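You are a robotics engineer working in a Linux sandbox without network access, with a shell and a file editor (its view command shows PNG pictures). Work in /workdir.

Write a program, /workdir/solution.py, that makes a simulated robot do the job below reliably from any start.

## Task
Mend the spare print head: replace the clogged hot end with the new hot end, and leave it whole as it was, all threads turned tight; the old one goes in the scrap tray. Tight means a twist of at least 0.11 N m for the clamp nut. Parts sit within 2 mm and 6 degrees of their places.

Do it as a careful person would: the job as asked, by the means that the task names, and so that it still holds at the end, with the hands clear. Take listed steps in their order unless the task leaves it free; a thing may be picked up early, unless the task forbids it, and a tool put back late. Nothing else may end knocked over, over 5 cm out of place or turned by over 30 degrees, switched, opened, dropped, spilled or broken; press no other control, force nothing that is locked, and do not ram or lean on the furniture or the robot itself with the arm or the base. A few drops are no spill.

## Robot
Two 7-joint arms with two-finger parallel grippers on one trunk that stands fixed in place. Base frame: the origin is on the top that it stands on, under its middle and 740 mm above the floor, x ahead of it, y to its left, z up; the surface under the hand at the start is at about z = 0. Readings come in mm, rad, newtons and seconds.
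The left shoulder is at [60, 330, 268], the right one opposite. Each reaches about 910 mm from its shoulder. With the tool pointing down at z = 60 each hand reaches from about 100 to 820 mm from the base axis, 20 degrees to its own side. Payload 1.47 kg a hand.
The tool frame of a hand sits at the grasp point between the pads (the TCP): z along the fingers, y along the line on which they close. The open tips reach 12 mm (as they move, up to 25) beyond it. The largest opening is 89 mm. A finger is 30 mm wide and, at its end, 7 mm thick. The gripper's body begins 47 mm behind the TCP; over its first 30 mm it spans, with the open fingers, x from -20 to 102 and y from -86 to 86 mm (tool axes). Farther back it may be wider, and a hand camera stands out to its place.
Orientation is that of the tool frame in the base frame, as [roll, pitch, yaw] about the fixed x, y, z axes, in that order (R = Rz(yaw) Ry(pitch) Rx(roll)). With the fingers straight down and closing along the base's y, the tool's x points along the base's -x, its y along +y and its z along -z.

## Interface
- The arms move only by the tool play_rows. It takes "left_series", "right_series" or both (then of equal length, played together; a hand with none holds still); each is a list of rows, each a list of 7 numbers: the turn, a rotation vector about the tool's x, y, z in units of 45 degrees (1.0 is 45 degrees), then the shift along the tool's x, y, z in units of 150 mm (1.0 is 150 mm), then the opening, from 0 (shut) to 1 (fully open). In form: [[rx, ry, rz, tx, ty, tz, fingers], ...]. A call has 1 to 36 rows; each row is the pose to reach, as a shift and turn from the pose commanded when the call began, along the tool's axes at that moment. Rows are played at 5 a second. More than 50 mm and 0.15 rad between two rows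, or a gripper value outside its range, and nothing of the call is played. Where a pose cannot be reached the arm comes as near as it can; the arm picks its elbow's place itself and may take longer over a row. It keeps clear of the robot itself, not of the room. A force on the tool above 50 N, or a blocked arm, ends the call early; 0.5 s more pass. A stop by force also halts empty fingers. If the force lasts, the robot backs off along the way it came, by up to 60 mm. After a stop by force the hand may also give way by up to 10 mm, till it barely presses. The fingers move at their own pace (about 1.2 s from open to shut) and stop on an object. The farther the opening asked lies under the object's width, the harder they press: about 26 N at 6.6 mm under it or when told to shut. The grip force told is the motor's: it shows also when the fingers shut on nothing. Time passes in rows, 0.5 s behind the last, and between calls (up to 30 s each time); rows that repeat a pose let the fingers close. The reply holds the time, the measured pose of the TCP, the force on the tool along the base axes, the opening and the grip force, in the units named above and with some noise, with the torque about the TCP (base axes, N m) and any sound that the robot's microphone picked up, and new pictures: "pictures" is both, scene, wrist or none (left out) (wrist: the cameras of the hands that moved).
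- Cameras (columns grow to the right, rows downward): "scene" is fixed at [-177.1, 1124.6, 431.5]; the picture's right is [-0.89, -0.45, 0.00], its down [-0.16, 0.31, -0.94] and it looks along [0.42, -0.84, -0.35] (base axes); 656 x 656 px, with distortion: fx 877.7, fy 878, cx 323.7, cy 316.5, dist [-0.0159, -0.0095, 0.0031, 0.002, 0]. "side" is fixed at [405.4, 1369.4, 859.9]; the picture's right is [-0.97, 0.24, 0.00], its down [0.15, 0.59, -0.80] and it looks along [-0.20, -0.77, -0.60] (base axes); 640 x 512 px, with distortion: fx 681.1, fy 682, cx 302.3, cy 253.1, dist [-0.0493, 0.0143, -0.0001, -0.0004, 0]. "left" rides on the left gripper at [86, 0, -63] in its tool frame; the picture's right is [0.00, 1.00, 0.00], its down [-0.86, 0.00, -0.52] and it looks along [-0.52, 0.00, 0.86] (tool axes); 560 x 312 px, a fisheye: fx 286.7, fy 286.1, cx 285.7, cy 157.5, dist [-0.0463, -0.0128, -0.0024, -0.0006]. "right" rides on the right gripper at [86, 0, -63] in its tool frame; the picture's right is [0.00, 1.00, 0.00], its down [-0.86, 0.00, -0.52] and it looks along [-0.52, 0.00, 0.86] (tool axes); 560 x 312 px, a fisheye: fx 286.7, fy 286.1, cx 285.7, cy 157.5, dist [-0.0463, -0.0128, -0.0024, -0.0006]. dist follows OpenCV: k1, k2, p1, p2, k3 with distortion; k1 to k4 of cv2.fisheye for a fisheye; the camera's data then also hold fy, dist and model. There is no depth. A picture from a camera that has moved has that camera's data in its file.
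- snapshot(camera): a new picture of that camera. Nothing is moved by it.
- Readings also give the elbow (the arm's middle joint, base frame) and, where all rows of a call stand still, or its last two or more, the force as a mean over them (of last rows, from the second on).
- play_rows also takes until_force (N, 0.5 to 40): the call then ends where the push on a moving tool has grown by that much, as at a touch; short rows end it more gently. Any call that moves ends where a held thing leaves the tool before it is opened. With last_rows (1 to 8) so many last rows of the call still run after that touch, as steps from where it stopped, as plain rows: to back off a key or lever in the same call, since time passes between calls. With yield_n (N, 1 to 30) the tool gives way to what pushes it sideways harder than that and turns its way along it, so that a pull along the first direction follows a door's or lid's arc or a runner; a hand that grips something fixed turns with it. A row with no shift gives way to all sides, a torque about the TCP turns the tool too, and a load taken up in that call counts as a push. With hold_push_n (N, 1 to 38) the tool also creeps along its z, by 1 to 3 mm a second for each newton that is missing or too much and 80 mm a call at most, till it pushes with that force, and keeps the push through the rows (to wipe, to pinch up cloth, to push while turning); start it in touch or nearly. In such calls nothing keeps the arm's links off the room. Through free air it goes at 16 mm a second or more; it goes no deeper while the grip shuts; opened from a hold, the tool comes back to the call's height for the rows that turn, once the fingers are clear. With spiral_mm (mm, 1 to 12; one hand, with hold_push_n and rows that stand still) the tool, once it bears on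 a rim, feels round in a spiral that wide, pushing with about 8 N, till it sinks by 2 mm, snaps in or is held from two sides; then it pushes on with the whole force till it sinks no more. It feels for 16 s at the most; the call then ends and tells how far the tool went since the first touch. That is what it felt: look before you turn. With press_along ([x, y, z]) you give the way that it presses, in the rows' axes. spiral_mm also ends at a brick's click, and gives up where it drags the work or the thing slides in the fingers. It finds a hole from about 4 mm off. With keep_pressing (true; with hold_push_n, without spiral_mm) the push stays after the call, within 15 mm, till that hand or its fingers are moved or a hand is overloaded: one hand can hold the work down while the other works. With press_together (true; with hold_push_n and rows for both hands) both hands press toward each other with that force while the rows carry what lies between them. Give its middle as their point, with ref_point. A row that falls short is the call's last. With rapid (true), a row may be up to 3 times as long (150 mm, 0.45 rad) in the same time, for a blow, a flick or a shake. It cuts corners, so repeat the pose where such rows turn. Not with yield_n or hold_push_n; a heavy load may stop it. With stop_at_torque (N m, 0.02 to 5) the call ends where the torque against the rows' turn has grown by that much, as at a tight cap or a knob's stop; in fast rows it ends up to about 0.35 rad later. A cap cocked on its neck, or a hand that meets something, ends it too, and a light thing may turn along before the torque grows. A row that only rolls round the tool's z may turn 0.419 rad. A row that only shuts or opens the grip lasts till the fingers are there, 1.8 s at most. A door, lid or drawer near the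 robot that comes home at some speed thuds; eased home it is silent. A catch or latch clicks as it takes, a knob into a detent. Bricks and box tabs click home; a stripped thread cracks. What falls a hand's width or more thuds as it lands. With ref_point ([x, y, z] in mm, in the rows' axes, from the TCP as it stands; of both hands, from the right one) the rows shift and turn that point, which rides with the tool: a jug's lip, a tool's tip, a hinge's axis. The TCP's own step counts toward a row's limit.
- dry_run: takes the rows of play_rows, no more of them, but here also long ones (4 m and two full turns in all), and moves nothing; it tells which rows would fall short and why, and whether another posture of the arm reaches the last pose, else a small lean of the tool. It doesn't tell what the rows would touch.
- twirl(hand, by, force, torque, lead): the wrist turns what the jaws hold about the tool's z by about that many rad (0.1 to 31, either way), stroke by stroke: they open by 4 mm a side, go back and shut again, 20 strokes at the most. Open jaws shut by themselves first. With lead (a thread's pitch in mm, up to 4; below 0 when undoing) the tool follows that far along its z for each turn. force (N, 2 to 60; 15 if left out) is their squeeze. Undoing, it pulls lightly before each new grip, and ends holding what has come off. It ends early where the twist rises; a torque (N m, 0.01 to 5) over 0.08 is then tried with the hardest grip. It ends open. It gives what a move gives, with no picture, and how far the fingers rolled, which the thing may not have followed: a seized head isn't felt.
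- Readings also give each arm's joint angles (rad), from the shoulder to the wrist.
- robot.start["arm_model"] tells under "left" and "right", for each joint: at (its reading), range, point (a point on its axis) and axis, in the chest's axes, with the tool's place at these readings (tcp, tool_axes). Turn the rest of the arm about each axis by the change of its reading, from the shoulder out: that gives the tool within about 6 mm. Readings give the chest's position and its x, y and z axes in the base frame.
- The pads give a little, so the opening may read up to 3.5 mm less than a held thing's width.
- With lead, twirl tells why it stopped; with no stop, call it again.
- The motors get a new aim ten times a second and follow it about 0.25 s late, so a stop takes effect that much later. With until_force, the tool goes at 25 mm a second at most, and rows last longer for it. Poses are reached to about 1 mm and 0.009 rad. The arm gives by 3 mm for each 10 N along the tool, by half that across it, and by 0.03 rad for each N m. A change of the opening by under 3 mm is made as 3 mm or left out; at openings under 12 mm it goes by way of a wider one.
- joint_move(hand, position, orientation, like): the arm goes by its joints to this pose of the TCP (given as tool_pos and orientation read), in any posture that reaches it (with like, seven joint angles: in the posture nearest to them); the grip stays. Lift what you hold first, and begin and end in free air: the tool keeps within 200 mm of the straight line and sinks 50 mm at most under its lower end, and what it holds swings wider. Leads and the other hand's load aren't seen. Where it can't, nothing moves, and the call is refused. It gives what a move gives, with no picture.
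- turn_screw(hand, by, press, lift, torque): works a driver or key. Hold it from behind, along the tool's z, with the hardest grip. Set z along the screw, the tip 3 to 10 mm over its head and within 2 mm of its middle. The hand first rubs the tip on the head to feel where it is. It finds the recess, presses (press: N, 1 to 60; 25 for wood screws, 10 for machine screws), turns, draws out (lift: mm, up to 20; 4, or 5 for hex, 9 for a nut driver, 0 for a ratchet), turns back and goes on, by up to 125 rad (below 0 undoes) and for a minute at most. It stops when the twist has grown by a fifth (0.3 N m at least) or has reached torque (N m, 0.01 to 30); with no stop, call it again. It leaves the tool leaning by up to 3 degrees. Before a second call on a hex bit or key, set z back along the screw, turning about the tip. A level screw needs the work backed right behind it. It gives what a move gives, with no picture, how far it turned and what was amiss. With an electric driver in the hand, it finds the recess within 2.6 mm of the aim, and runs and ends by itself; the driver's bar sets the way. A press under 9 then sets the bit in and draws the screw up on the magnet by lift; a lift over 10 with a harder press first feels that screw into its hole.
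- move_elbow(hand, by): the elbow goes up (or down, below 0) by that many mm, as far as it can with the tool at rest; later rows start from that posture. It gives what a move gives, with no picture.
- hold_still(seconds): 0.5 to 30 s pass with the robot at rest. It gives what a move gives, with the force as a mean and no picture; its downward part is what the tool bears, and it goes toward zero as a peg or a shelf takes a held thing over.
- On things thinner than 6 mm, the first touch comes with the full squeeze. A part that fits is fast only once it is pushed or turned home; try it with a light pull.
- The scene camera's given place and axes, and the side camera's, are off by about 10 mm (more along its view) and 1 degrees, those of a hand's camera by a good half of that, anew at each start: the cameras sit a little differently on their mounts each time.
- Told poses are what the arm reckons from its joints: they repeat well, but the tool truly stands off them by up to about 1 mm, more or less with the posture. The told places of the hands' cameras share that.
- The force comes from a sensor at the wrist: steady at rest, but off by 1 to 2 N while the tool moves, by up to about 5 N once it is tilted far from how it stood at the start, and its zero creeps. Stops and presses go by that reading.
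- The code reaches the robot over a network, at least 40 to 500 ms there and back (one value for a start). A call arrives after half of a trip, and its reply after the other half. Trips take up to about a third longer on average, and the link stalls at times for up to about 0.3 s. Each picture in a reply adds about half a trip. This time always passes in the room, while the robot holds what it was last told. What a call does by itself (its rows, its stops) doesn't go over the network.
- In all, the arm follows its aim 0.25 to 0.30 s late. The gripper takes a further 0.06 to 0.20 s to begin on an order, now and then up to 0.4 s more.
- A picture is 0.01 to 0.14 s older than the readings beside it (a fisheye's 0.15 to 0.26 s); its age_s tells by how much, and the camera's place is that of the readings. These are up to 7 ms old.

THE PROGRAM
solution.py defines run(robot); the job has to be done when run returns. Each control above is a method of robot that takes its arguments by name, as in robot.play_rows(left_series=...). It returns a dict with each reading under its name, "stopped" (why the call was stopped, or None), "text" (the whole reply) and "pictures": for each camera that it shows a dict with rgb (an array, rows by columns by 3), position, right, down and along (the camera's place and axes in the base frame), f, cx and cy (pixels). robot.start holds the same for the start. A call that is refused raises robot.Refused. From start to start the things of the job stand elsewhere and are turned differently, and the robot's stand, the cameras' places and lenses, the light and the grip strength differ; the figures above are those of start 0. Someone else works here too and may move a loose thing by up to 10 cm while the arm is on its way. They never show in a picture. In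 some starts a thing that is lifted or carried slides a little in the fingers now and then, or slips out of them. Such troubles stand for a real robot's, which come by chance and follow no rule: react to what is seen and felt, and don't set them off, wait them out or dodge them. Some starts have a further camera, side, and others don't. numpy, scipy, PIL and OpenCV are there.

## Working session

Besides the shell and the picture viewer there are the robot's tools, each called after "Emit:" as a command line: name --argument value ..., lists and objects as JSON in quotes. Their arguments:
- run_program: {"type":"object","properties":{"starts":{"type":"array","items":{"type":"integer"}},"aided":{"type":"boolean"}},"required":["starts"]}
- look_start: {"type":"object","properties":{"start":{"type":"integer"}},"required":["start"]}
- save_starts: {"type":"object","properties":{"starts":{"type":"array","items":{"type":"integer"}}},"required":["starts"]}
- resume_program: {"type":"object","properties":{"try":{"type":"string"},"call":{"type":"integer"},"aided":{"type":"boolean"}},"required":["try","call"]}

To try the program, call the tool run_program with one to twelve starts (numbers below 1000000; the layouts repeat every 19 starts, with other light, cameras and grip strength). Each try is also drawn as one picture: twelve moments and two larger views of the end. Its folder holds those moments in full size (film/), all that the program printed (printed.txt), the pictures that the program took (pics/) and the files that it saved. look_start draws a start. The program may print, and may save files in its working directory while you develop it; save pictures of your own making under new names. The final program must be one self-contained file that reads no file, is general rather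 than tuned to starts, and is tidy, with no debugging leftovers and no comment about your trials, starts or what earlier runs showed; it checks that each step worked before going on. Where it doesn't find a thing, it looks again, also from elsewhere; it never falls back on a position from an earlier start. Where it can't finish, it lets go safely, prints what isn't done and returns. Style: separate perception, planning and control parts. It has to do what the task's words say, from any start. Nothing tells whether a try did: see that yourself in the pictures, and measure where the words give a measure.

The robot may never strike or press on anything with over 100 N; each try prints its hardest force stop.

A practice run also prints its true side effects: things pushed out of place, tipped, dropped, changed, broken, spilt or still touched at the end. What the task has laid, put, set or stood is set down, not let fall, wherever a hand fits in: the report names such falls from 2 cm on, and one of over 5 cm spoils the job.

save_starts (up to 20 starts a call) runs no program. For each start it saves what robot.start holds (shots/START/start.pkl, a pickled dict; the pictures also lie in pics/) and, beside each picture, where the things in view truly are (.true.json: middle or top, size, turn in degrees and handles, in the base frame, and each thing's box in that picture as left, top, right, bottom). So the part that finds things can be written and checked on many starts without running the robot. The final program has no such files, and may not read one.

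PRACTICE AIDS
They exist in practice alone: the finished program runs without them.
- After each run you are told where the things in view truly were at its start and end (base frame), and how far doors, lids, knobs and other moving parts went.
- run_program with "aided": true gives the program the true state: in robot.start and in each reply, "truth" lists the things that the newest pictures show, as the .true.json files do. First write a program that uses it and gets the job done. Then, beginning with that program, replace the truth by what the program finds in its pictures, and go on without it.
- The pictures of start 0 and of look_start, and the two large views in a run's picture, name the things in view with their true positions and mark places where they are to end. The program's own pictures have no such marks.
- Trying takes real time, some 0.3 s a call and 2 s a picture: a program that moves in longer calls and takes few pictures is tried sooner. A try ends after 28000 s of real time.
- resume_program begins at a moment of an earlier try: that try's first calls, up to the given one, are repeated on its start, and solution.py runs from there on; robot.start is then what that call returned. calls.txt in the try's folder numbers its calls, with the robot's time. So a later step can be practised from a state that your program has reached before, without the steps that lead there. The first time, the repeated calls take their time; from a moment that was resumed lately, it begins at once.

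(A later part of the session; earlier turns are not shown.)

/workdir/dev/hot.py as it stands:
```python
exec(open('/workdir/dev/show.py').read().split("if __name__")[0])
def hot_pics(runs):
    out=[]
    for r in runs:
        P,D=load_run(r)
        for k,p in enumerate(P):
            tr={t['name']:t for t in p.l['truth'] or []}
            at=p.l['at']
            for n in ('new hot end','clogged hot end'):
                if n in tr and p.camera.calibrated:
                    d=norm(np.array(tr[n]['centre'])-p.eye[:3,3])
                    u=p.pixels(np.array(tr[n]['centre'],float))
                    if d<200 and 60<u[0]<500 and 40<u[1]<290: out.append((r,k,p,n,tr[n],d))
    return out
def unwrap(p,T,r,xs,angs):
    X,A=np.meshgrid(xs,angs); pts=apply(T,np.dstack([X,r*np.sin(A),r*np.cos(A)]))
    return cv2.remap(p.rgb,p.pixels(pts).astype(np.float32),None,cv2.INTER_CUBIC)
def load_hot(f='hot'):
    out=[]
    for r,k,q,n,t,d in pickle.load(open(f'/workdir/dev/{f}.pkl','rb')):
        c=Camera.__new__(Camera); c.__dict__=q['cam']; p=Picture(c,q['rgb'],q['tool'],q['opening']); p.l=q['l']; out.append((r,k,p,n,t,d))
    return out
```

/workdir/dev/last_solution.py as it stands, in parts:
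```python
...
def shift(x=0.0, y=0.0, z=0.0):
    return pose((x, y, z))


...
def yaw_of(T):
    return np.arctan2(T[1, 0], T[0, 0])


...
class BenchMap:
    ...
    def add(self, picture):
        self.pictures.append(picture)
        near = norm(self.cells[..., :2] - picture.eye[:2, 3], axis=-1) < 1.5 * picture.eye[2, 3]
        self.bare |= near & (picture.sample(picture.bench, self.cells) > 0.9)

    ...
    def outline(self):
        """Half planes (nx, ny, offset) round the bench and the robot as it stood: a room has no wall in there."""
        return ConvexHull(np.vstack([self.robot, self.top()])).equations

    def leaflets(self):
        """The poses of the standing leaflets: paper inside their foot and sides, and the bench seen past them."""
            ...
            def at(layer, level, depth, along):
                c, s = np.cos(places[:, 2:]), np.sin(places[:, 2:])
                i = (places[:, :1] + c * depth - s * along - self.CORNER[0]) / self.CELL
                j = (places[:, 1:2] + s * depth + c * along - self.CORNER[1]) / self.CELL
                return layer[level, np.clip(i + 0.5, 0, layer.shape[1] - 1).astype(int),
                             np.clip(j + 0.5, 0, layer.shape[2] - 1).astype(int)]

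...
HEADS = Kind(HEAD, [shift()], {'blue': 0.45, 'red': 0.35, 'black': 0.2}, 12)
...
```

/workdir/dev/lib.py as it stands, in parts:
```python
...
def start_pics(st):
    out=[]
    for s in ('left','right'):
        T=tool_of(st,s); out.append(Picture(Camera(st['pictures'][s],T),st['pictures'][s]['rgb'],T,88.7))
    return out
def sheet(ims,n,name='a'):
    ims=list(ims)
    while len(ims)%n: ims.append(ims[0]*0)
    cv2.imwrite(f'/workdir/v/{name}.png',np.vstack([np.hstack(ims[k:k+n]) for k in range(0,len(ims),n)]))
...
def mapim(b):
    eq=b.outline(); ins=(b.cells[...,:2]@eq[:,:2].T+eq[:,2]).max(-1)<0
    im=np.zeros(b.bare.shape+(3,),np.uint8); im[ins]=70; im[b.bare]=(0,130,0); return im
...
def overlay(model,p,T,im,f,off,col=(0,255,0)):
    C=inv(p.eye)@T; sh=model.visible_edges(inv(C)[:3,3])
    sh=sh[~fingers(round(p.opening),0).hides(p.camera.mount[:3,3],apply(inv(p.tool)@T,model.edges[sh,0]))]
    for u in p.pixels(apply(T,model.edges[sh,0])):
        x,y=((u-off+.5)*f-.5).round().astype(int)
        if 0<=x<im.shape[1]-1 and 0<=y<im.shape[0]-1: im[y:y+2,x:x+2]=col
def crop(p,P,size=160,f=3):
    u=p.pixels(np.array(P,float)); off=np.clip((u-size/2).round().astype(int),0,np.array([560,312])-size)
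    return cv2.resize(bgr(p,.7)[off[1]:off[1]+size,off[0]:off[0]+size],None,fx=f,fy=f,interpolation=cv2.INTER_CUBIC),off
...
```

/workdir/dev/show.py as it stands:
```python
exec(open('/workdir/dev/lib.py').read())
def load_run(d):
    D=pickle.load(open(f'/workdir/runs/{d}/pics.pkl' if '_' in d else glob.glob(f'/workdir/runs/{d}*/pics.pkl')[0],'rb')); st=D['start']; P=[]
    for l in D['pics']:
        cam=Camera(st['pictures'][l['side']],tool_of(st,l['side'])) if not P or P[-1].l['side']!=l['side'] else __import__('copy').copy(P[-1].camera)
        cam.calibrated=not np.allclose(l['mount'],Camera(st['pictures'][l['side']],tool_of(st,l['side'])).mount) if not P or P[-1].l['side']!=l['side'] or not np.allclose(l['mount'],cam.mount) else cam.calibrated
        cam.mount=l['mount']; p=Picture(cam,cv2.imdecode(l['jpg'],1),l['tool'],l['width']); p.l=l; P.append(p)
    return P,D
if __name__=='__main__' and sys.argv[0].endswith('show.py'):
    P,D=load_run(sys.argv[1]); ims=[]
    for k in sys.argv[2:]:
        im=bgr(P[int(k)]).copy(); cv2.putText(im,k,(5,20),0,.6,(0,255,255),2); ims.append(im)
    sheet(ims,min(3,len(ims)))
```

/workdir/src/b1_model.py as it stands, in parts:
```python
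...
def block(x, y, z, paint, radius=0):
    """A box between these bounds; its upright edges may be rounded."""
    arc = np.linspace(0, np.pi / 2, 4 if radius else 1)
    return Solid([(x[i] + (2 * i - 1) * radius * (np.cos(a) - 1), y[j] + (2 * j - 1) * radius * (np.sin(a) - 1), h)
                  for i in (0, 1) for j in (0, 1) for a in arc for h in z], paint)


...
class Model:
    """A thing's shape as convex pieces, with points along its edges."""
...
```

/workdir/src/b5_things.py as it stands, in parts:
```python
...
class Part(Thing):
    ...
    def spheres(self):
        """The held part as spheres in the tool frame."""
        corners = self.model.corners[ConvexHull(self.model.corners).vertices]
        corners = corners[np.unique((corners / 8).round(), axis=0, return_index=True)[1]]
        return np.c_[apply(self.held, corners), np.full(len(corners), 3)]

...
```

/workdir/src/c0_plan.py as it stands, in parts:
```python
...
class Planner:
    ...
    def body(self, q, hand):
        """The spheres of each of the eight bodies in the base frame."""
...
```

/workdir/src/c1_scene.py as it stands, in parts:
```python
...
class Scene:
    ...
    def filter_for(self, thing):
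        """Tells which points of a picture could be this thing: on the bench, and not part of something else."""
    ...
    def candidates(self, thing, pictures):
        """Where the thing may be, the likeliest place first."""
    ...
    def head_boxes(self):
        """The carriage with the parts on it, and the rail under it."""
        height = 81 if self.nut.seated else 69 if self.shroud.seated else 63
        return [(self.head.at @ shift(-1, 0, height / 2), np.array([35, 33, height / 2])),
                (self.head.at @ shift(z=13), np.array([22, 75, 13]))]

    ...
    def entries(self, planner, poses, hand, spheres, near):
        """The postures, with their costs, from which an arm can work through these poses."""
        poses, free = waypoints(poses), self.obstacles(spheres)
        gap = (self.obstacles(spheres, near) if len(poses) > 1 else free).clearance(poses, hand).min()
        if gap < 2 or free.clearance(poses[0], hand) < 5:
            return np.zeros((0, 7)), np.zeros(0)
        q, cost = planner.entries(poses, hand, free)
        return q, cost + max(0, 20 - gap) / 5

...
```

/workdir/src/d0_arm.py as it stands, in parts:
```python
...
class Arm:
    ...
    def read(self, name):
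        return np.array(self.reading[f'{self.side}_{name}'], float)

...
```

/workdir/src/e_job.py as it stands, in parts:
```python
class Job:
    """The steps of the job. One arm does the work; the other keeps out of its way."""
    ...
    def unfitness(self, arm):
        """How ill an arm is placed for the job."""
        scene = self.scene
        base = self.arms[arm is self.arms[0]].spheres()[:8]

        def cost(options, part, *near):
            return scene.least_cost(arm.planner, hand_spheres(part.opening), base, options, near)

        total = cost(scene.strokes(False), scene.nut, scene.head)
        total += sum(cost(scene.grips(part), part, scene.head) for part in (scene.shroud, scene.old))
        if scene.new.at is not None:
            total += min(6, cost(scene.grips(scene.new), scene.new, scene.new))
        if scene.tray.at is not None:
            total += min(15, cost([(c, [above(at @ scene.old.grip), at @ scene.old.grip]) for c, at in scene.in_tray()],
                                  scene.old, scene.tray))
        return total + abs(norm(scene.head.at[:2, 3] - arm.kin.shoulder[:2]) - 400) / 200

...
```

```bash
cd /workdir; grep -n "home_in\|pick \|travel" runs/021_start11/log.txt | tail -20 | cut -c1-200; grep -n "pick new" -A14 runs/021_start13/log.txt | head -30 | cut -c1-200
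```

```text
7:  travel [12] -> 0 q [-0.8, -0.81, -0.2, 2.44, 0.31, 1.2, -1.03]
8:  travel [12] -> 3 q [-0.94, -0.76, 1.32, 1.61, 0.22, 1.9, 1.86]
9:  travel [12] -> 4 q [-0.64, -0.93, 1.02, 1.81, 0.37, 2.24, 2.29]
10:  travel [12] -> 3 q [-0.84, -0.7, 0.92, 2.04, -0.0, 1.55, 1.52]
11:  travel [12] -> 4 q [-1.01, -0.5, 0.59, 2.1, -0.28, 1.49, 1.64]
15:  travel [96] -> 44 q [-0.71, -0.55, 0.12, 1.98, 0.06, 1.7, -0.6]
17:   travel [36] -> 3 q [-0.76, -0.96, 0.3, 2.79, 0.26, 1.3, 0.92]
19:   travel [36] -> 29 q [-0.78, -0.78, 0.84, 2.78, 0.22, 1.35, 2.3]
21:   travel [36] -> 20 q [-0.69, -0.84, 0.39, 2.88, 0.44, 1.31, -2.71]
23:   travel [36] -> 10 q [-0.72, -1.13, 0.44, 2.81, 0.4, 1.44, -1.62]
25:   travel [36] -> 0 q [-0.74, -1.44, 0.66, 3.02, 0.65, 1.53, -0.67]
27:   travel [36] -> 1 q [-1.06, -1.11, 0.78, 2.89, 0.71, 1.3, -0.35]
31:  travel [36] -> 0 q [-0.77, -1.3, 0.92, 2.88, 0.87, 1.46, -0.56]
34:  travel [36] -> 11 q [-1.28, -0.53, 0.44, 2.74, 0.28, 0.92, -1.6]
40:   travel [90] [print_head] -> 14 q [-0.55, -1.11, 0.46, 3.02, 0.44, 1.22, -1.89]
41:  home_in clamp_nut (0.00 0.00 38.50 | 180.0 0.0 -80.0) -> True 
140:   travel [240] [] !! OutOfReach('no clear way for the arm')
144:    travel [240] [] !! OutOfReach('no clear way for the arm')
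148:   travel [240] [] !! OutOfReach('no clear way for the arm')
150: travel [36] -> 3 q [-0.76, -1.0, 0.09, 2.8, 0.09, 1.34, 0.84]
```

```bash
cd /workdir; cat > /tmp/t3.py <<'E'
exec(open('/workdir/dev/hot.py').read())
ims=[]
for r,ks in (('021_start11',(9,10,11)),('021_start13',(9,10,11))):
    P,D=load_run(r); at=P[-1].l['at']['print head']; mount=P[-1].camera.mount
    for k in ks:
        p=P[k]; p.camera.mount=mount
        im=cv2.resize(bgr(p,.7),None,fx=1.2,fy=1.2); overlay(Model([block((-22,22),(-75,75),(0,26),'x')]),p,at,im,1.2,np.zeros(2)); ims.append(im)
sheet(ims,2)
E
python3 /tmp/t3.py; tail -30 runs/021_start13/log.txt | cut -c1-180
```

```text
    #313 t615 p13 {'until': 3.5}[230.0, 468.9, 37.2] yaw 92 w 21.6 F [0.5, -0.5, 0.9] Mz 0.01 q [-0.6, -0.5, -0.1, 3.1, -0.1, 0.5, 1.0] stopped in row 7 (left hand): force err [0.4
  carry_over clogged_end [36] [scrap_tray] -> [(229.77 469.65 14.76 | 0.0 0.0 92.9),pic41] 
   travel [36] [scrap_tray] -> 0 q [-0.61, -0.9, -0.07, 3.0, -0.09, 1.02, 1.01]
    #314 t617 p6 [230.1, 469.0, 140.4] yaw 92 w 21.6 F [0.3, 0.1, -0.2] Mz 0.02 q [-0.6, -0.9, -0.1, 3.0, -0.1, 1.0, 1.0]  err [0.5, 0.3, 0.4]
   measure_held pic41 -> True [1.0, -0.3, 0.36, -0.0, 1.1, 0.31] sup 0.57
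  spot pic41  [[,(230.26 470.59 121.00 | -0.1 -0.6 92.7)]] -> S (230.15 470.11 0.00 | 0.0 0.0 92.8) sup 0.81
  set_down clogged_end (230.15 470.11 14.76 | 0.0 0.0 92.8) -> False 
   lower (229.92 468.73 33.88 | -180.0 -1.1 92.5) 5 2 -> 3.02 
    #318 t629 p6 {'until': 6}[230.3, 468.7, 38.9] yaw 92 w 21.6 F [0.4, -0.1, -0.1] Mz 0.01 q [-0.6, -0.5, -0.1, 3.1, -0.1, 0.5, 1.0]  err [0.4, -0.0, 0.0]
    #319 t631 p13 {'until': 3.5}[230.1, 468.7, 36.9] yaw 92 w 21.6 F [0.2, -0.1, 0.6] Mz 0.02 q [-0.6, -0.5, -0.1, 3.1, -0.1, 0.5, 1.0] stopped in row 7 (left hand): force err [0.2
withdraw  -> None 
 park clogged_end !! Slipped('the clogged hot end slipped out of the fingers')
  carry_over clogged_end [240] -> [(100.00 110.00 10.76 | 0.0 0.0 135.0),pic42] 
   travel [240] [] -> 43 q [2.28, -1.2, -0.88, 2.89, -0.81, 1.37, -1.85]
    #320 t633 p6 [230.2, 468.8, 140.3] yaw 92 w 21.6 F [0.4, 0.0, -0.2] Mz 0.02 q [-0.6, -0.9, -0.1, 3.0, -0.1, 1.0, 1.0]  err [0.3, 0.1, 0.3]
   measure_held pic42 -> True [0.69, -0.29, -0.85, -0.0, 0.59, 0.28] sup 0.25
  set_down clogged_end (100.00 110.00 10.76 | 0.0 0.0 135.0) -> False 
   lower (100.43 109.15 31.10 | -180.0 -0.6 134.7) 5 2 -> 2.90 
    #334 t664 p6 {'until': 6}[101.0, 109.6, 36.6] yaw 135 w 21.6 F [0.3, 0.2, 0.1] Mz 0.02 q [2.3, -0.9, -1.3, 3.0, -1.2, 1.0, -1.8]  err [0.6, 0.4, 0.5]
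    #335 t666 p13 {'until': 3.5}[100.8, 109.2, 34.0] yaw 135 w 21.6 F [0.4, 0.2, 0.7] Mz 0.03 q [2.4, -0.9, -1.3, 3.0, -1.2, 1.0, -1.8] stopped in row 7 (left hand): force err [0.4
  carry_over clogged_end [240] -> [(300.00 30.00 10.76 | 0.0 0.0 0.0),pic43] 
   travel [240] [] -> 48 q [2.3, -0.72, -1.31, 2.44, -0.82, 1.09, 1.52]
    #336 t668 p6 [100.5, 109.7, 140.3] yaw 135 w 21.6 F [0.2, 0.0, -0.3] Mz 0.02 q [2.3, -1.2, -0.9, 2.9, -0.8, 1.4, -1.9]  err [0.1, 0.5, 0.3]
   measure_held pic43 -> True [0.0, -0.06, -3.23, -0.0, 0.1, 0.33] sup 0.56
  set_down clogged_end (300.00 30.00 10.76 | 0.0 0.0 0.0) !! Slipped('the clogged hot end slipped out of the fingers')
   lower (299.96 30.06 33.48 | -180.0 -0.1 -0.3) 5 2 !! Slipped('the clogged hot end slipped out of the fingers')
    #346 t685 p6 {'until': 6}[299.9, 30.6, 102.2] yaw -0 w 0.0 F [0.1, 0.2, 0.3] Mz 0.02 q [2.4, -0.7, -1.5, 2.5, -0.9, 1.0, 1.5] stopped in row 2 (left hand): the held thing left 
 #347 t687 p2 [299.9, 30.5, 102.1] yaw -0 w 9.9 F [0.3, 0.1, 0.4] Mz 0.01 q [2.4, -0.7, -1.5, 2.5, -0.9, 1.0, 1.5]  err [0.0, -0.1, -0.1]
 #348 t688 p3 [299.9, 30.3, 140.1] yaw -0 w 9.9 F [0.1, 0.2, 0.3] Mz 0.02 q [2.3, -0.7, -1.3, 2.4, -0.8, 1.1, 1.5]  err [0.0, -0.3, 0.1]
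 travel [36] -> 11 q [1.56, -1.23, -0.83, 2.62, -0.76, 1.6, 0.66]
```

View /workdir/v/a.png

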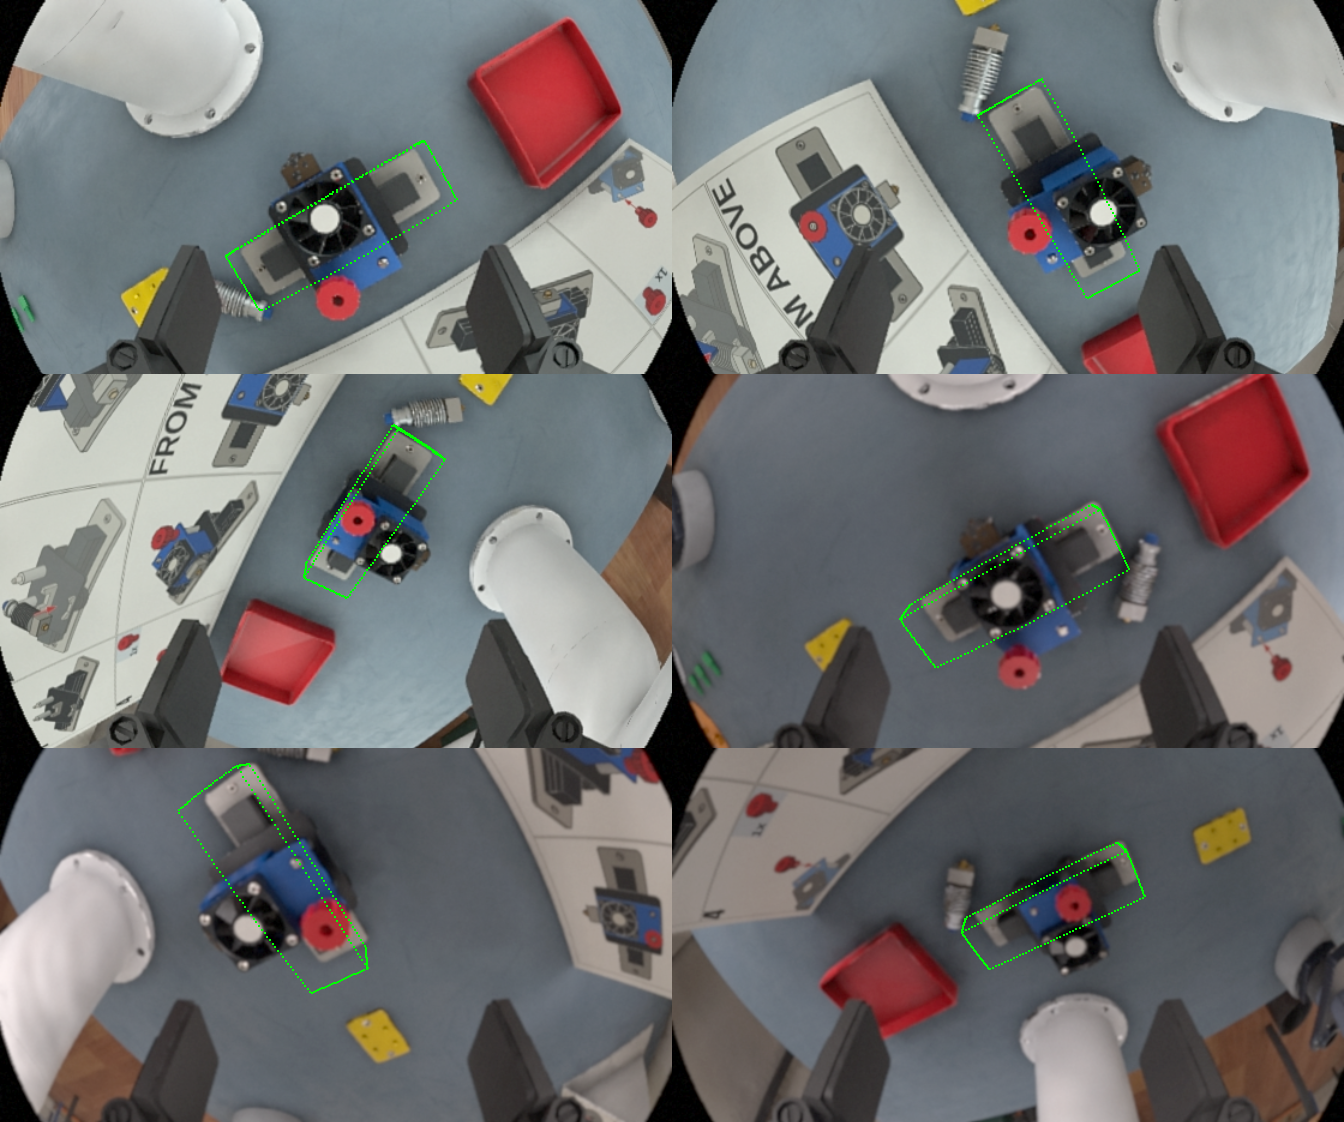

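```bash
cd /workdir; cat > /tmp/t3.py <<'E'
exec(open('/workdir/dev/hot.py').read())
ims=[]
M=Model([block((-20,20),(-75,75),(0,3),'x'),block((-10,10),(-55,55),(3,23),'y')])
for r,ks in (('021_start11',(9,10,11,12)),('021_start13',(8,9,10,11))):
    P,D=load_run(r); at=P[-1].l['at']['print head']; mount=P[-1].camera.mount
    for k in ks:
        p=P[k]; p.camera.mount=mount
        im,off=crop(p,at[:3,3]+(0,0,10),200,2); overlay(M,p,at,im,2,off); ims.append(im)
sheet(ims,4)
E
python3 /tmp/t3.py
```

```text
(no output)
```

View /workdir/v/a.png

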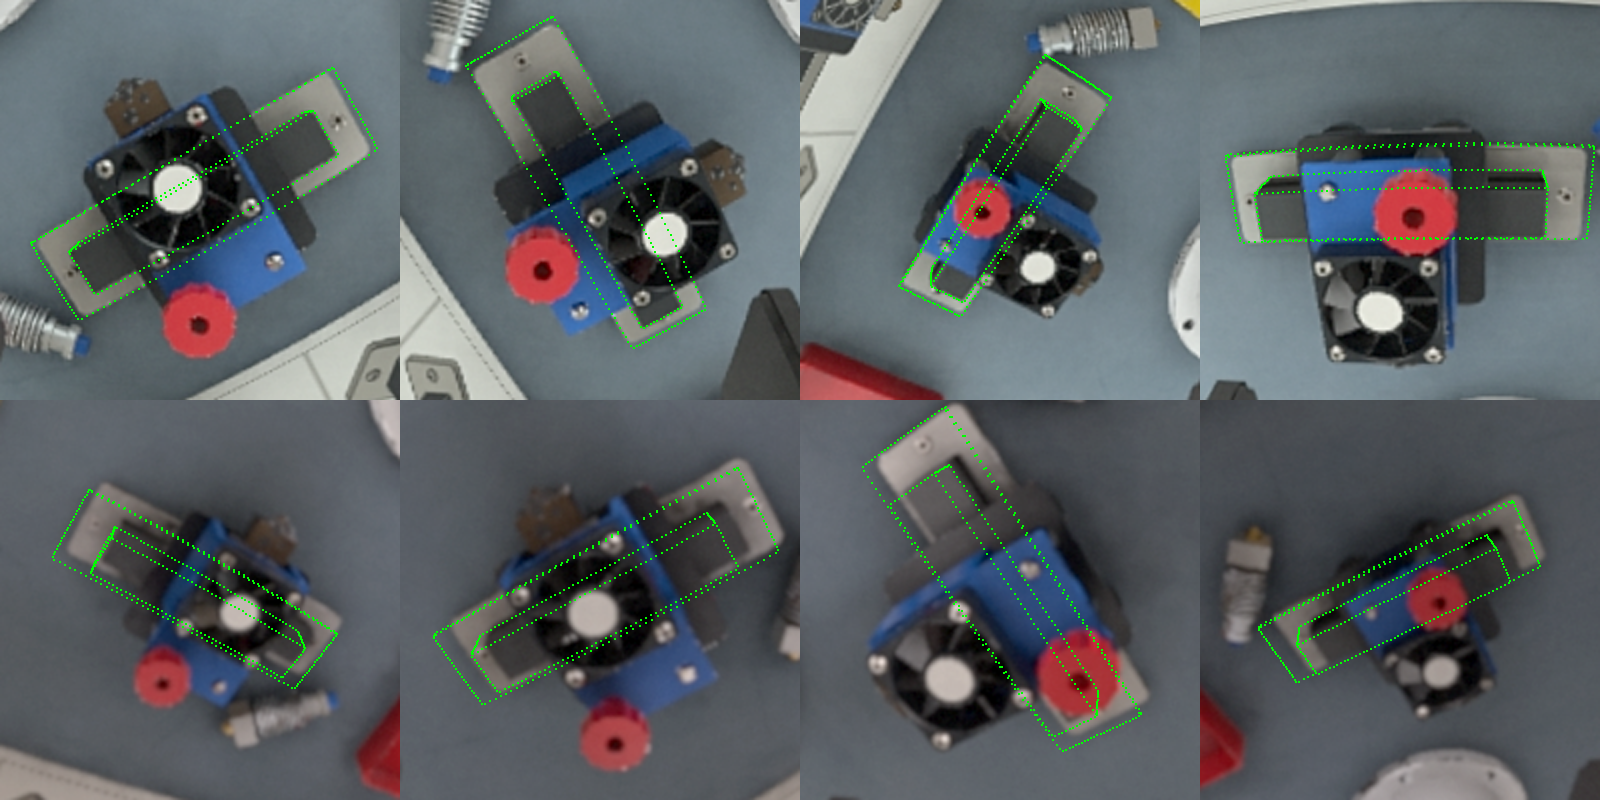

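```bash
cd /workdir; python3 - <<'E'
p='src/c1_scene.py'; s=open(p).read()
s=s.replace('''"""The carriage with the parts on it, and the rail under it."""''','''"""The carriage with the parts on it, the rail under it and the rail's foot plate."""''')
s=s.replace('''                (self.head.at @ shift(z=13), np.array([22, 75, 13]))]''','''                (self.head.at @ shift(z=12), np.array([10, 55, 12])), (self.head.at, np.array([20, 75, 3]))]''')
s=s.replace('''        if gap < 2 or free''','''        if gap < -2 or free''')
s=s.replace("return q, cost + max(0, 20 - gap) / 5","return q, cost + max(0, 20 - gap) / 5 + max(0, 3 - gap)")
open(p,'w').write(s)
p='src/e_job.py'; s=open(p).read()
s=s.replace('''        base = self.arms[arm is self.arms[0]].spheres()[:8]
''','''        idle = self.arms[arm is self.arms[0]]
        base = np.vstack([idle.planner.body(idle.q, idle.hand)[0], [*idle.kin.shoulder, 140]])
''')
open(p,'w').write(s)
E
time OMP_NUM_THREADS=1 python3 dev/sim.py [0] 6 9 10 11 13 2 7 15; head -30 runs/021_start1/log.txt | cut -c1-220
```

```text
6 0 r | 24.2 12.2 swap | -2.6 | | tilt tilt tilt tilt | | | 2.6 rad 47 cpu 32
9 0 l | 1.8 21.6 swap | -2.6 | | tilt | | | 2.6 rad 29 cpu 46
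10 0 l | 1.6 inf swap | -2.6 | | | | | 2.6 rad 23 cpu 48
11 0 l | 4.6 inf swap | -2.6 | | | | | 2.6 rad 30 cpu 45
13 0 l | 7.1 inf swap | -2.6 | | | | | 2.6 rad 23 cpu 36
2 0 r | inf 1.7 swap | -2.6 | | tilt tilt | | | 2.6 rad 51 cpu 56
7 0 l | 8.5 10.0 swap | -2.6 | | | | | 2.0 rad 22 cpu 44
15 0 l | 4.5 5.9 swap | -2.6 tilt tilt | | tilt | | | 2.0 rad 36 cpu 51
get_ready  !! OutOfReach('no clear posture for the arm')
 survey  -> None [(375.34 -280.12 0.00 | 0.0 0.0 0.4),(534.09 419.83 0.00 | 0.0 0.0 171.4)]
  #1 t2 p4 [68.4, 730.1, 330.4] yaw 180 w 88.8 F [0.1, -0.2, 0.3] Mz 0.00 q [-1.5, -0.3, -0.0, 2.0, -0.0, 1.4, 1.6] head pan, tilt: [0.911, 1.112] err [0.0, -0.3, 0.4]
  #2 t3 p3 [454.9, 82.5, 330.0] yaw -180 w 88.8 F [-0.1, 0.0, 0.1] Mz 0.00 q [0.7, 0.3, 0.1, 1.3, -0.0, 1.5, -2.3] head pan, tilt: [0.911, 1.112] err [-0.2, -0.6, 0.0]
  travel [12] -> 6 q [0.97, 0.14, -0.59, 1.48, 0.3, 2.04, -2.71]
   #3 t5 j0 [427.8, -24.3, 339.1] yaw 179 w 88.8 F [-0.1, 0.1, 0.2] Mz 0.01 q [0.9, 0.2, -0.3, 1.4, 0.1, 1.8, -2.5] head pan, tilt: [0.911, 1.112] err [-0.3, 0.0, -0.0]
   #4 t6 j0 [381.3, -110.3, 371.2] yaw -180 w 88.8 F [-0.2, 0.6, 0.4] Mz 0.05 q [1.0, 0.1, -0.6, 1.5, 0.3, 2.0, -2.7] head pan, tilt: [0.911, 1.112] err [0.3, -0.3, -0.4]
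  travel [12] -> 7 q [1.18, -0.3, -0.3, 1.92, 0.13, 2.01, -2.72]
   #7 t11 j0 [205.0, -109.9, 371.4] yaw -150 w 88.8 F [0.1, 0.5, 0.9] Mz 0.04 q [1.2, -0.3, -0.3, 1.9, 0.1, 2.0, -2.7] head pan, tilt: [0.911, 1.112] err [-0.5, -0.4, -0.2]
  travel [12] -> 4 q [0.91, -0.21, -1.13, 1.74, 0.23, 1.84, -2.25]
   #10 t14 j0 [342.1, -197.1, 374.4] yaw 166 w 88.8 F [-0.4, 0.4, 0.6] Mz 0.03 q [1.0, -0.3, -0.7, 1.8, 0.2, 1.9, -2.5] head pan, tilt: [0.911, 1.112] err [0.1, -0.5, -0.2]
   #11 t17 j0 [421.2, -364.5, 371.6] yaw 120 w 88.8 F [0.2, 0.1, 0.4] Mz 0.02 q [0.9, -0.2, -1.1, 1.7, 0.2, 1.8, -2.2] head pan, tilt: [0.911, 1.112] err [0.7, 1.0, -0.0]
  travel [12] -> 7 q [0.75, -0.2, -0.96, 1.76, -0.52, 1.9, 2.39]
   #14 t21 j0 [414.2, -380.1, 364.8] yaw 90 w 88.8 F [0.2, 0.0, 0.1] Mz 0.01 q [0.8, -0.2, -1.1, 1.7, 0.2, 1.9, -1.8] head pan, tilt: [0.911, 1.112] err [-0.3, 0.3, 0.1]
   #15 t23 j0 [407.8, -398.0, 359.8] yaw 64 w 88.8 F [0.3, 0.2, 0.3] Mz 0.02 q [0.8, -0.2, -1.1, 1.7, 0.1, 1.9, -1.3] head pan, tilt: [0.911, 1.112] err [-0.3, -0.7, 0.4]
   #16 t24 j0 [401.7, -414.6, 355.9] yaw 41 w 88.8 F [0.0, 0.5, 0.5] Mz 0.03 q [0.9, -0.2, -1.1, 1.7, -0.0, 1.9, -0.8] head pan, tilt: [0.911, 1.112] err [-0.2, 0.1, 0.3]
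   #17 t26 j0 [395.7, -432.6, 353.5] yaw 15 w 88.8 F [-0.1, 0.3, 0.1] Mz 0.02 q [0.8, -0.2, -1.0, 1.8, -0.1, 1.9, -0.4] head pan, tilt: [0.911, 1.112] err [-0.2, -0.2, 0.2]
   #18 t27 j0 [390.0, -450.1, 352.2] yaw -15 w 88.8 F [0.2, 0.2, 0.4] Mz 0.01 q [0.8, -0.2, -1.0, 1.8, -0.1, 1.9, 0.1] head pan, tilt: [0.911, 1.112] err [-0.2, 0.3, -0.3]
   #19 t29 j0 [384.5, -469.4, 353.2] yaw -44 w 88.8 F [-0.2, 0.6, 0.7] Mz 0.03 q [0.8, -0.2, -1.0, 1.8, -0.2, 1.9, 0.5] head pan, tilt: [0.911, 1.112] err [-0.2, -0.9, -0.1]
   #20 t31 j0 [379.2, -486.8, 355.2] yaw -70 w 88.8 F [-0.1, 0.3, 0.4] Mz 0.02 q [0.8, -0.2, -1.0, 1.8, -0.3, 1.9, 1.0] head pan, tilt: [0.911, 1.112] err [-0.3, -0.2, -0.4]
   #21 t32 j0 [374.3, -504.8, 359.2] yaw -94 w 88.8 F [-0.6, 0.1, 0.3] Mz 0.02 q [0.8, -0.2, -1.0, 1.8, -0.4, 1.9, 1.5] head pan, tilt: [0.911, 1.112] err [-0.2, -0.3, -0.2]
   #22 t34 j0 [369.7, -522.2, 364.5] yaw -120 w 88.8 F [-0.2, 0.3, 0.5] Mz 0.03 q [0.8, -0.2, -1.0, 1.8, -0.5, 1.9, 1.9] head pan, tilt: [0.911, 1.112] err [-0.2, -0.0, -0.3]
   #23 t35 j0 [365.8, -539.7, 371.0] yaw -150 w 88.8 F [-0.2, 0.3, 0.8] Mz 0.04 q [0.8, -0.2, -1.0, 1.8, -0.5, 1.9, 2.4] head pan, tilt: [0.911, 1.112] err [0.3, -0.2, -0.6]
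  travel [12] -> 3 q [-0.94, -0.76, 1.32, 1.61, 0.22, 1.91, 1.87]
   #26 t40 j0 [312.1, 602.4, 419.8] yaw 150 w 88.8 F [0.3, -0.2, -0.1] Mz 0.02 q [-1.3, -0.4, 0.4, 1.9, 0.1, 1.6, 1.7] head pan, tilt: [0.911, 1.112] err [-1.7, 0.8, 0.0]
   #27 t41 j0 [419.2, 332.8, 437.7] yaw 120 w 88.8 F [0.4, -0.1, 0.4] Mz 0.03 q [-1.1, -0.6, 0.9, 1.8, 0.1, 1.7, 1.8] head pan, tilt: [0.911, 1.112] err [-1.4, -0.5, -0.0]
   #28 t44 j0 [340.3, 70.0, 371.8] yaw 90 w 88.8 F [-0.1, 0.1, 0.1] Mz 0.02 q [-0.9, -0.8, 1.3, 1.6, 0.2, 1.9, 1.9] head pan, tilt: [0.911, 1.112] err [0.3, 1.0, 0.2]
  travel [12] -> 4 q [-0.64, -0.93, 1.02, 1.81, 0.37, 2.24, 2.29]
   #31 t48 j0 [191.5, 94.7, 371.5] yaw 120 w 88.8 F [0.3, 0.1, 0.2] Mz 0.06 q [-0.6, -0.9, 1.0, 1.8, 0.4, 2.2, 2.3] head pan, tilt: [0.911, 1.112] err [1.0, 0.2, -0.1]
  travel [12] -> 3 q [-0.83, -0.7, 0.91, 2.04, -0.01, 1.55, 1.52]
real	3m19.472s
user	5m22.113s
sys	0m26.332s
```

```bash
cd /workdir; grep -v "^ *#" runs/021_start1/log.txt | tail -22 | cut -c1-200; python3 dev/show.py 021_start1 0 1 2 3 4 5 6 7
```

```text
get_ready  !! OutOfReach('no clear posture for the arm')
 survey  -> None [(375.34 -280.12 0.00 | 0.0 0.0 0.4),(534.09 419.83 0.00 | 0.0 0.0 171.4)]
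  travel [12] -> 6 q [0.97, 0.14, -0.59, 1.48, 0.3, 2.04, -2.71]
  travel [12] -> 7 q [1.18, -0.3, -0.3, 1.92, 0.13, 2.01, -2.72]
  travel [12] -> 4 q [0.91, -0.21, -1.13, 1.74, 0.23, 1.84, -2.25]
  travel [12] -> 7 q [0.75, -0.2, -0.96, 1.76, -0.52, 1.9, 2.39]
  travel [12] -> 3 q [-0.94, -0.76, 1.32, 1.61, 0.22, 1.91, 1.87]
  travel [12] -> 4 q [-0.64, -0.93, 1.02, 1.81, 0.37, 2.24, 2.29]
  travel [12] -> 3 q [-0.83, -0.7, 0.91, 2.04, -0.01, 1.55, 1.52]
  travel [12] -> 4 q [-1.0, -0.49, 0.59, 2.1, -0.28, 1.49, 1.64]
 unfitness  -> inf 
 unfitness  -> inf 
 change_hands  !! OutOfReach('no clear posture for the arm')
  travel [96] -> 49 q [-0.78, -0.19, 0.68, 1.64, 0.12, 1.66, 1.47]
  calibrate print_head !! OutOfReach('no clear posture for the arm')
   travel [36] !! OutOfReach('no clear posture for the arm')
withdraw  -> None 
 travel [36] -> 15 q [1.41, 0.97, -0.23, 0.66, 0.27, 1.29, -0.32]
```

View /workdir/v/a.png

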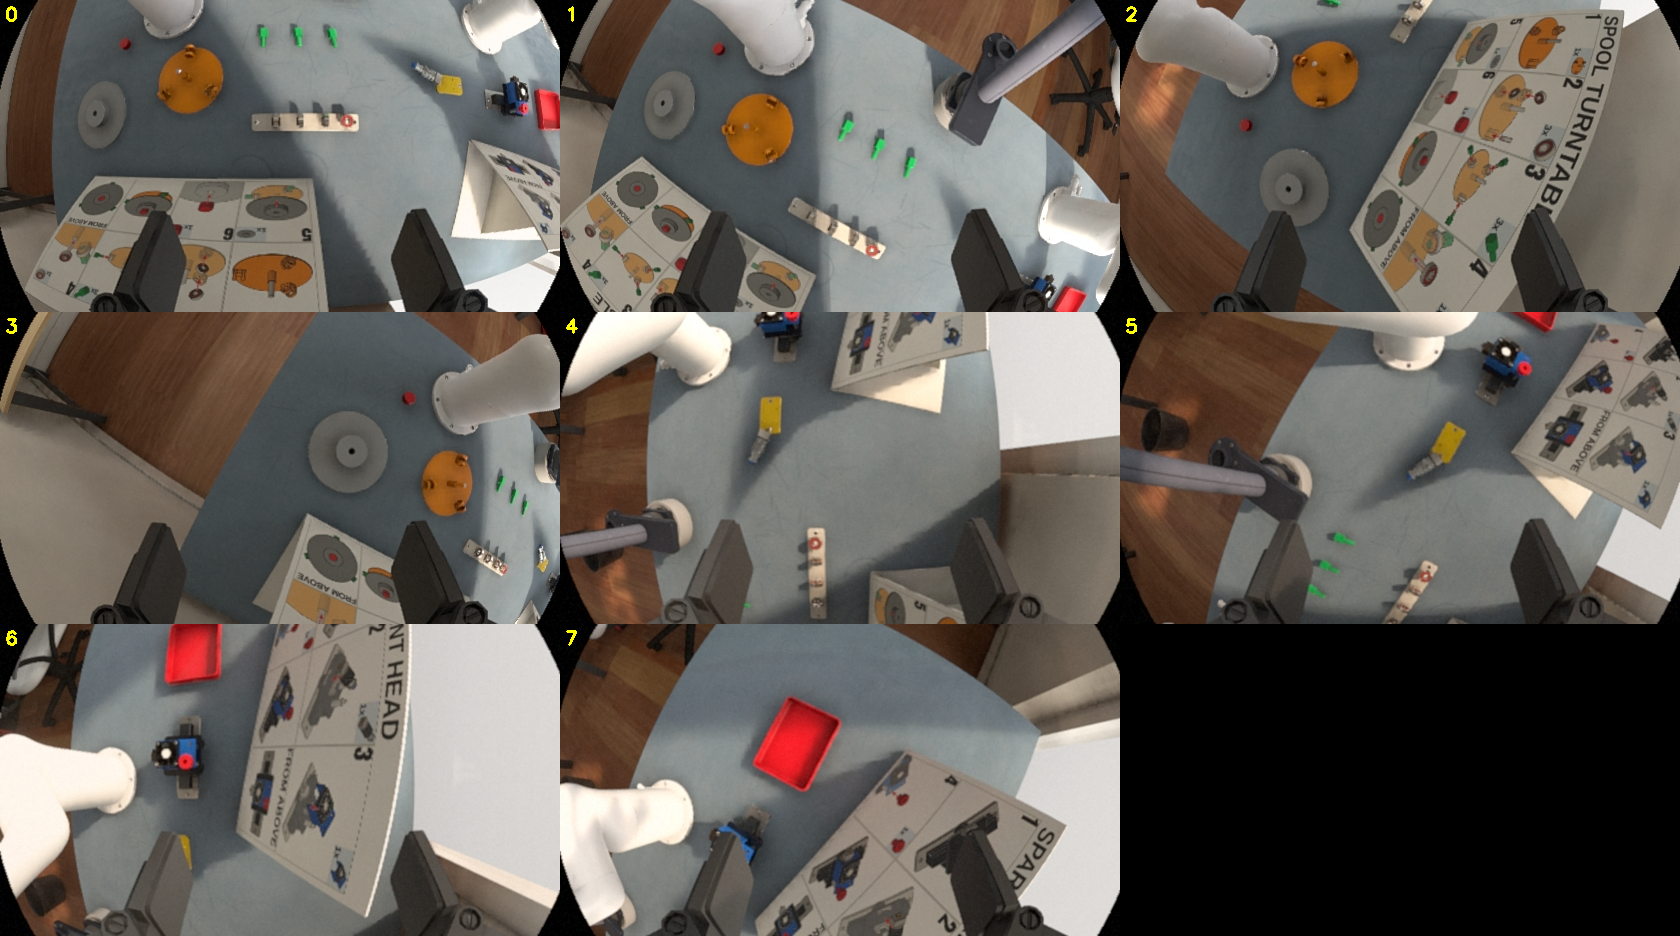

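```bash
cd /workdir; cat > /tmp/t4.py <<'E'
exec(open('/workdir/dev/hot.py').read())
P,D=load_run(sys.argv[1]); st=D['start']
class Rb: start=st
job=Job(Rb); sc=job.scene; b=sc.bench
for p in start_pics(st)+P[:8]: b.add(p)
sc.outline=b.outline(); sc.leaflets=b.leaflets(); print([(l[:2,3],np.degrees(yaw_of(l))) for l in sc.leaflets])
ims=[]
for p in b.pictures:
    im=bgr(p).copy(); im[p.bench]=im[p.bench]*.5+(0,100,0); ims.append(im)
    print([(round(s,2),at[:2,3].round().tolist()) for s,at in HEADS.candidates(p,sc.filter_for(sc.head),1)])
m=mapim(b); ims.append(cv2.resize(m,(560,312)))
sheet(ims,3)
E
python3 /tmp/t4.py 021_start1
```

```text
[(array([ 375.34, -280.12]), np.float64(0.41127806136524947)), (array([534.09, 419.83]), np.float64(171.43099179173478))]
[(0.64, [226.0, 376.0])]
[]
[(0.71, [217.0, 373.0])]
[]
[]
[]
[(0.5, [233.0, 372.0])]
[(0.71, [227.0, 372.0]), (0.23, [357.0, 321.0]), (0.23, [411.0, 469.0]), (0.17, [559.0, 389.0])]
[(0.62, [232.0, 375.0])]
[(0.23, [255.0, 417.0]), (0.14, [395.0, 311.0]), (0.25, [378.0, 421.0])]
```

View /workdir/v/a.png

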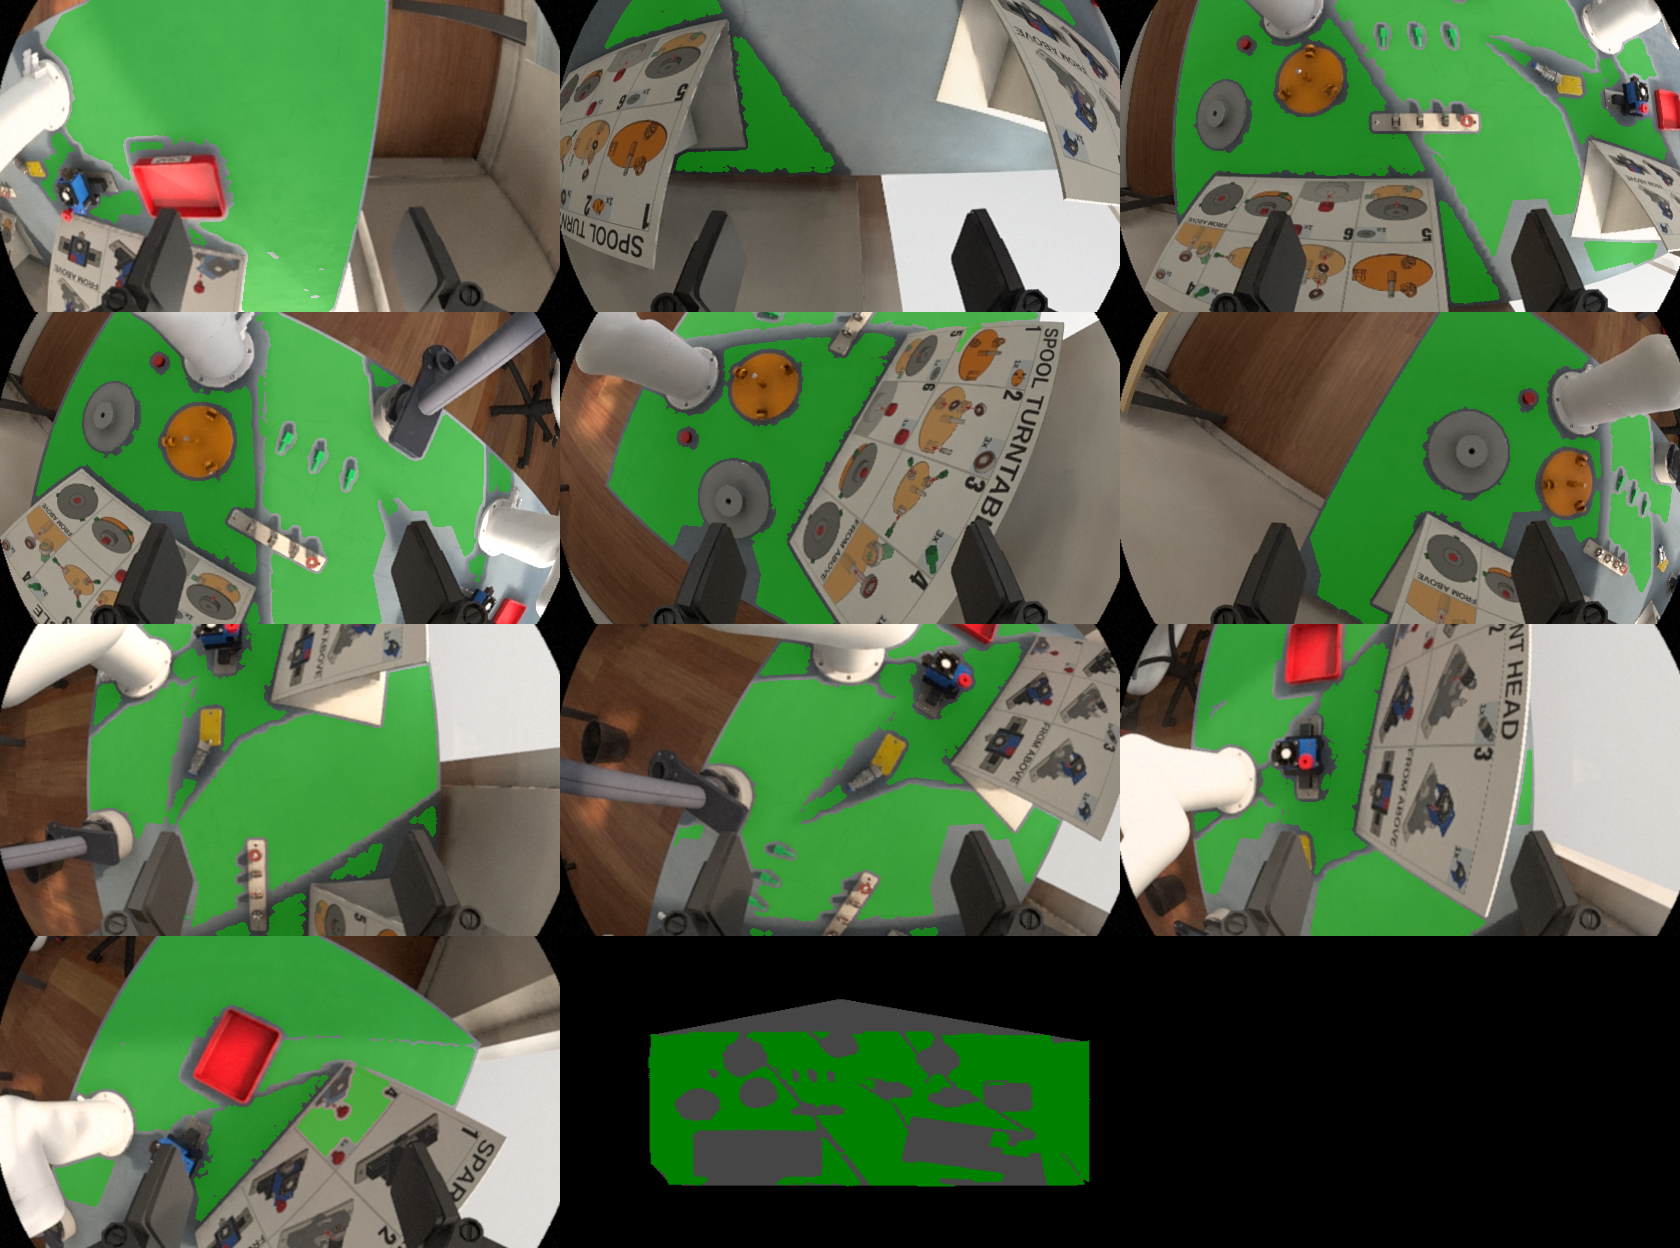

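```bash
cd /workdir; for r in $(ls runs | cut -d_ -f1 | sort -u); do echo -n "$r: $(ls -d runs/${r}_* | wc -l) $(ls $(ls -d runs/${r}_* | head -1) | tr '\n' ' ')"; echo; done; ls dev; du -sh runs; df -h /workdir | tail -1
```

```text
002: 1 calls.txt film film.png log_right.pkl pics printed.txt solution.py 
003: 1 L.pkl calls.txt film film.png pics printed.txt solution.py 
004: 1 L.pkl calls.txt film film.png pics printed.txt solution.py 
005: 1 calls.txt film film.png log_right.pkl pics printed.txt solution.py 
006: 1 calls.txt film film.png log_right.pkl pics printed.txt solution.py 
007: 1 calls.txt film film.png log_right.pkl pics printed.txt solution.py 
008: 1 calls.txt film film.png log_right.pkl pics printed.txt solution.py 
009: 1 calls.txt film film.png log_right.pkl pics printed.txt solution.py 
010: 1 calls.txt film film.png printed.txt solution.py 
011: 1 calls.txt film film.png printed.txt solution.py 
013: 2 calls.txt film film.png pics printed.txt solution.py 
014: 4 calls.txt film film.png pics printed.txt solution.py survey.pkl 
015: 1 calls.txt film film.png log.txt pics pics.pkl printed.txt solution.py 
016: 1 calls.txt film film.png log.txt pics pics.pkl printed.txt solution.py 
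017: 3 calls.txt film film.png log.txt pics pics.pkl printed.txt solution.py 
018: 1 calls.txt film film.png printed.txt solution.py 
019: 1 calls.txt film film.png pics printed.txt solution.py 
020: 1 calls.txt film film.png printed.txt solution.py 
021: 12 calls.txt film film.png log.txt pics pics.pkl printed.txt solution.py 
base.py
cam.py
dims.pkl
dims.py
e1.py
e2.py
e3.py
e4.py
e5.py
e6.py
e7.py
e8.py
e9.py
feas.py
held.pkl
hook.py
hot.pkl
hot.py
kin.py
last_solution.py
lg.sh
lib.py
mkscenes.py
mount9.pkl
ov.py
rect.py
s1.py
scenes.pkl
show.py
sim.py
sum.py
t1.py
t10.py
t11.py
t12.py
t13.py
t14.py
t15.py
t16.py
t17.py
t18.py
t19.py
t2.py
t20.py
t21.py
t22.py
t23.py
t24.py
t3.py
t4.py
t5.py
t6.py
t7.py
t8.py
t9.py
tr.py
678M	runs
/dev/vda        252G  2.5G   79G   4% /
```

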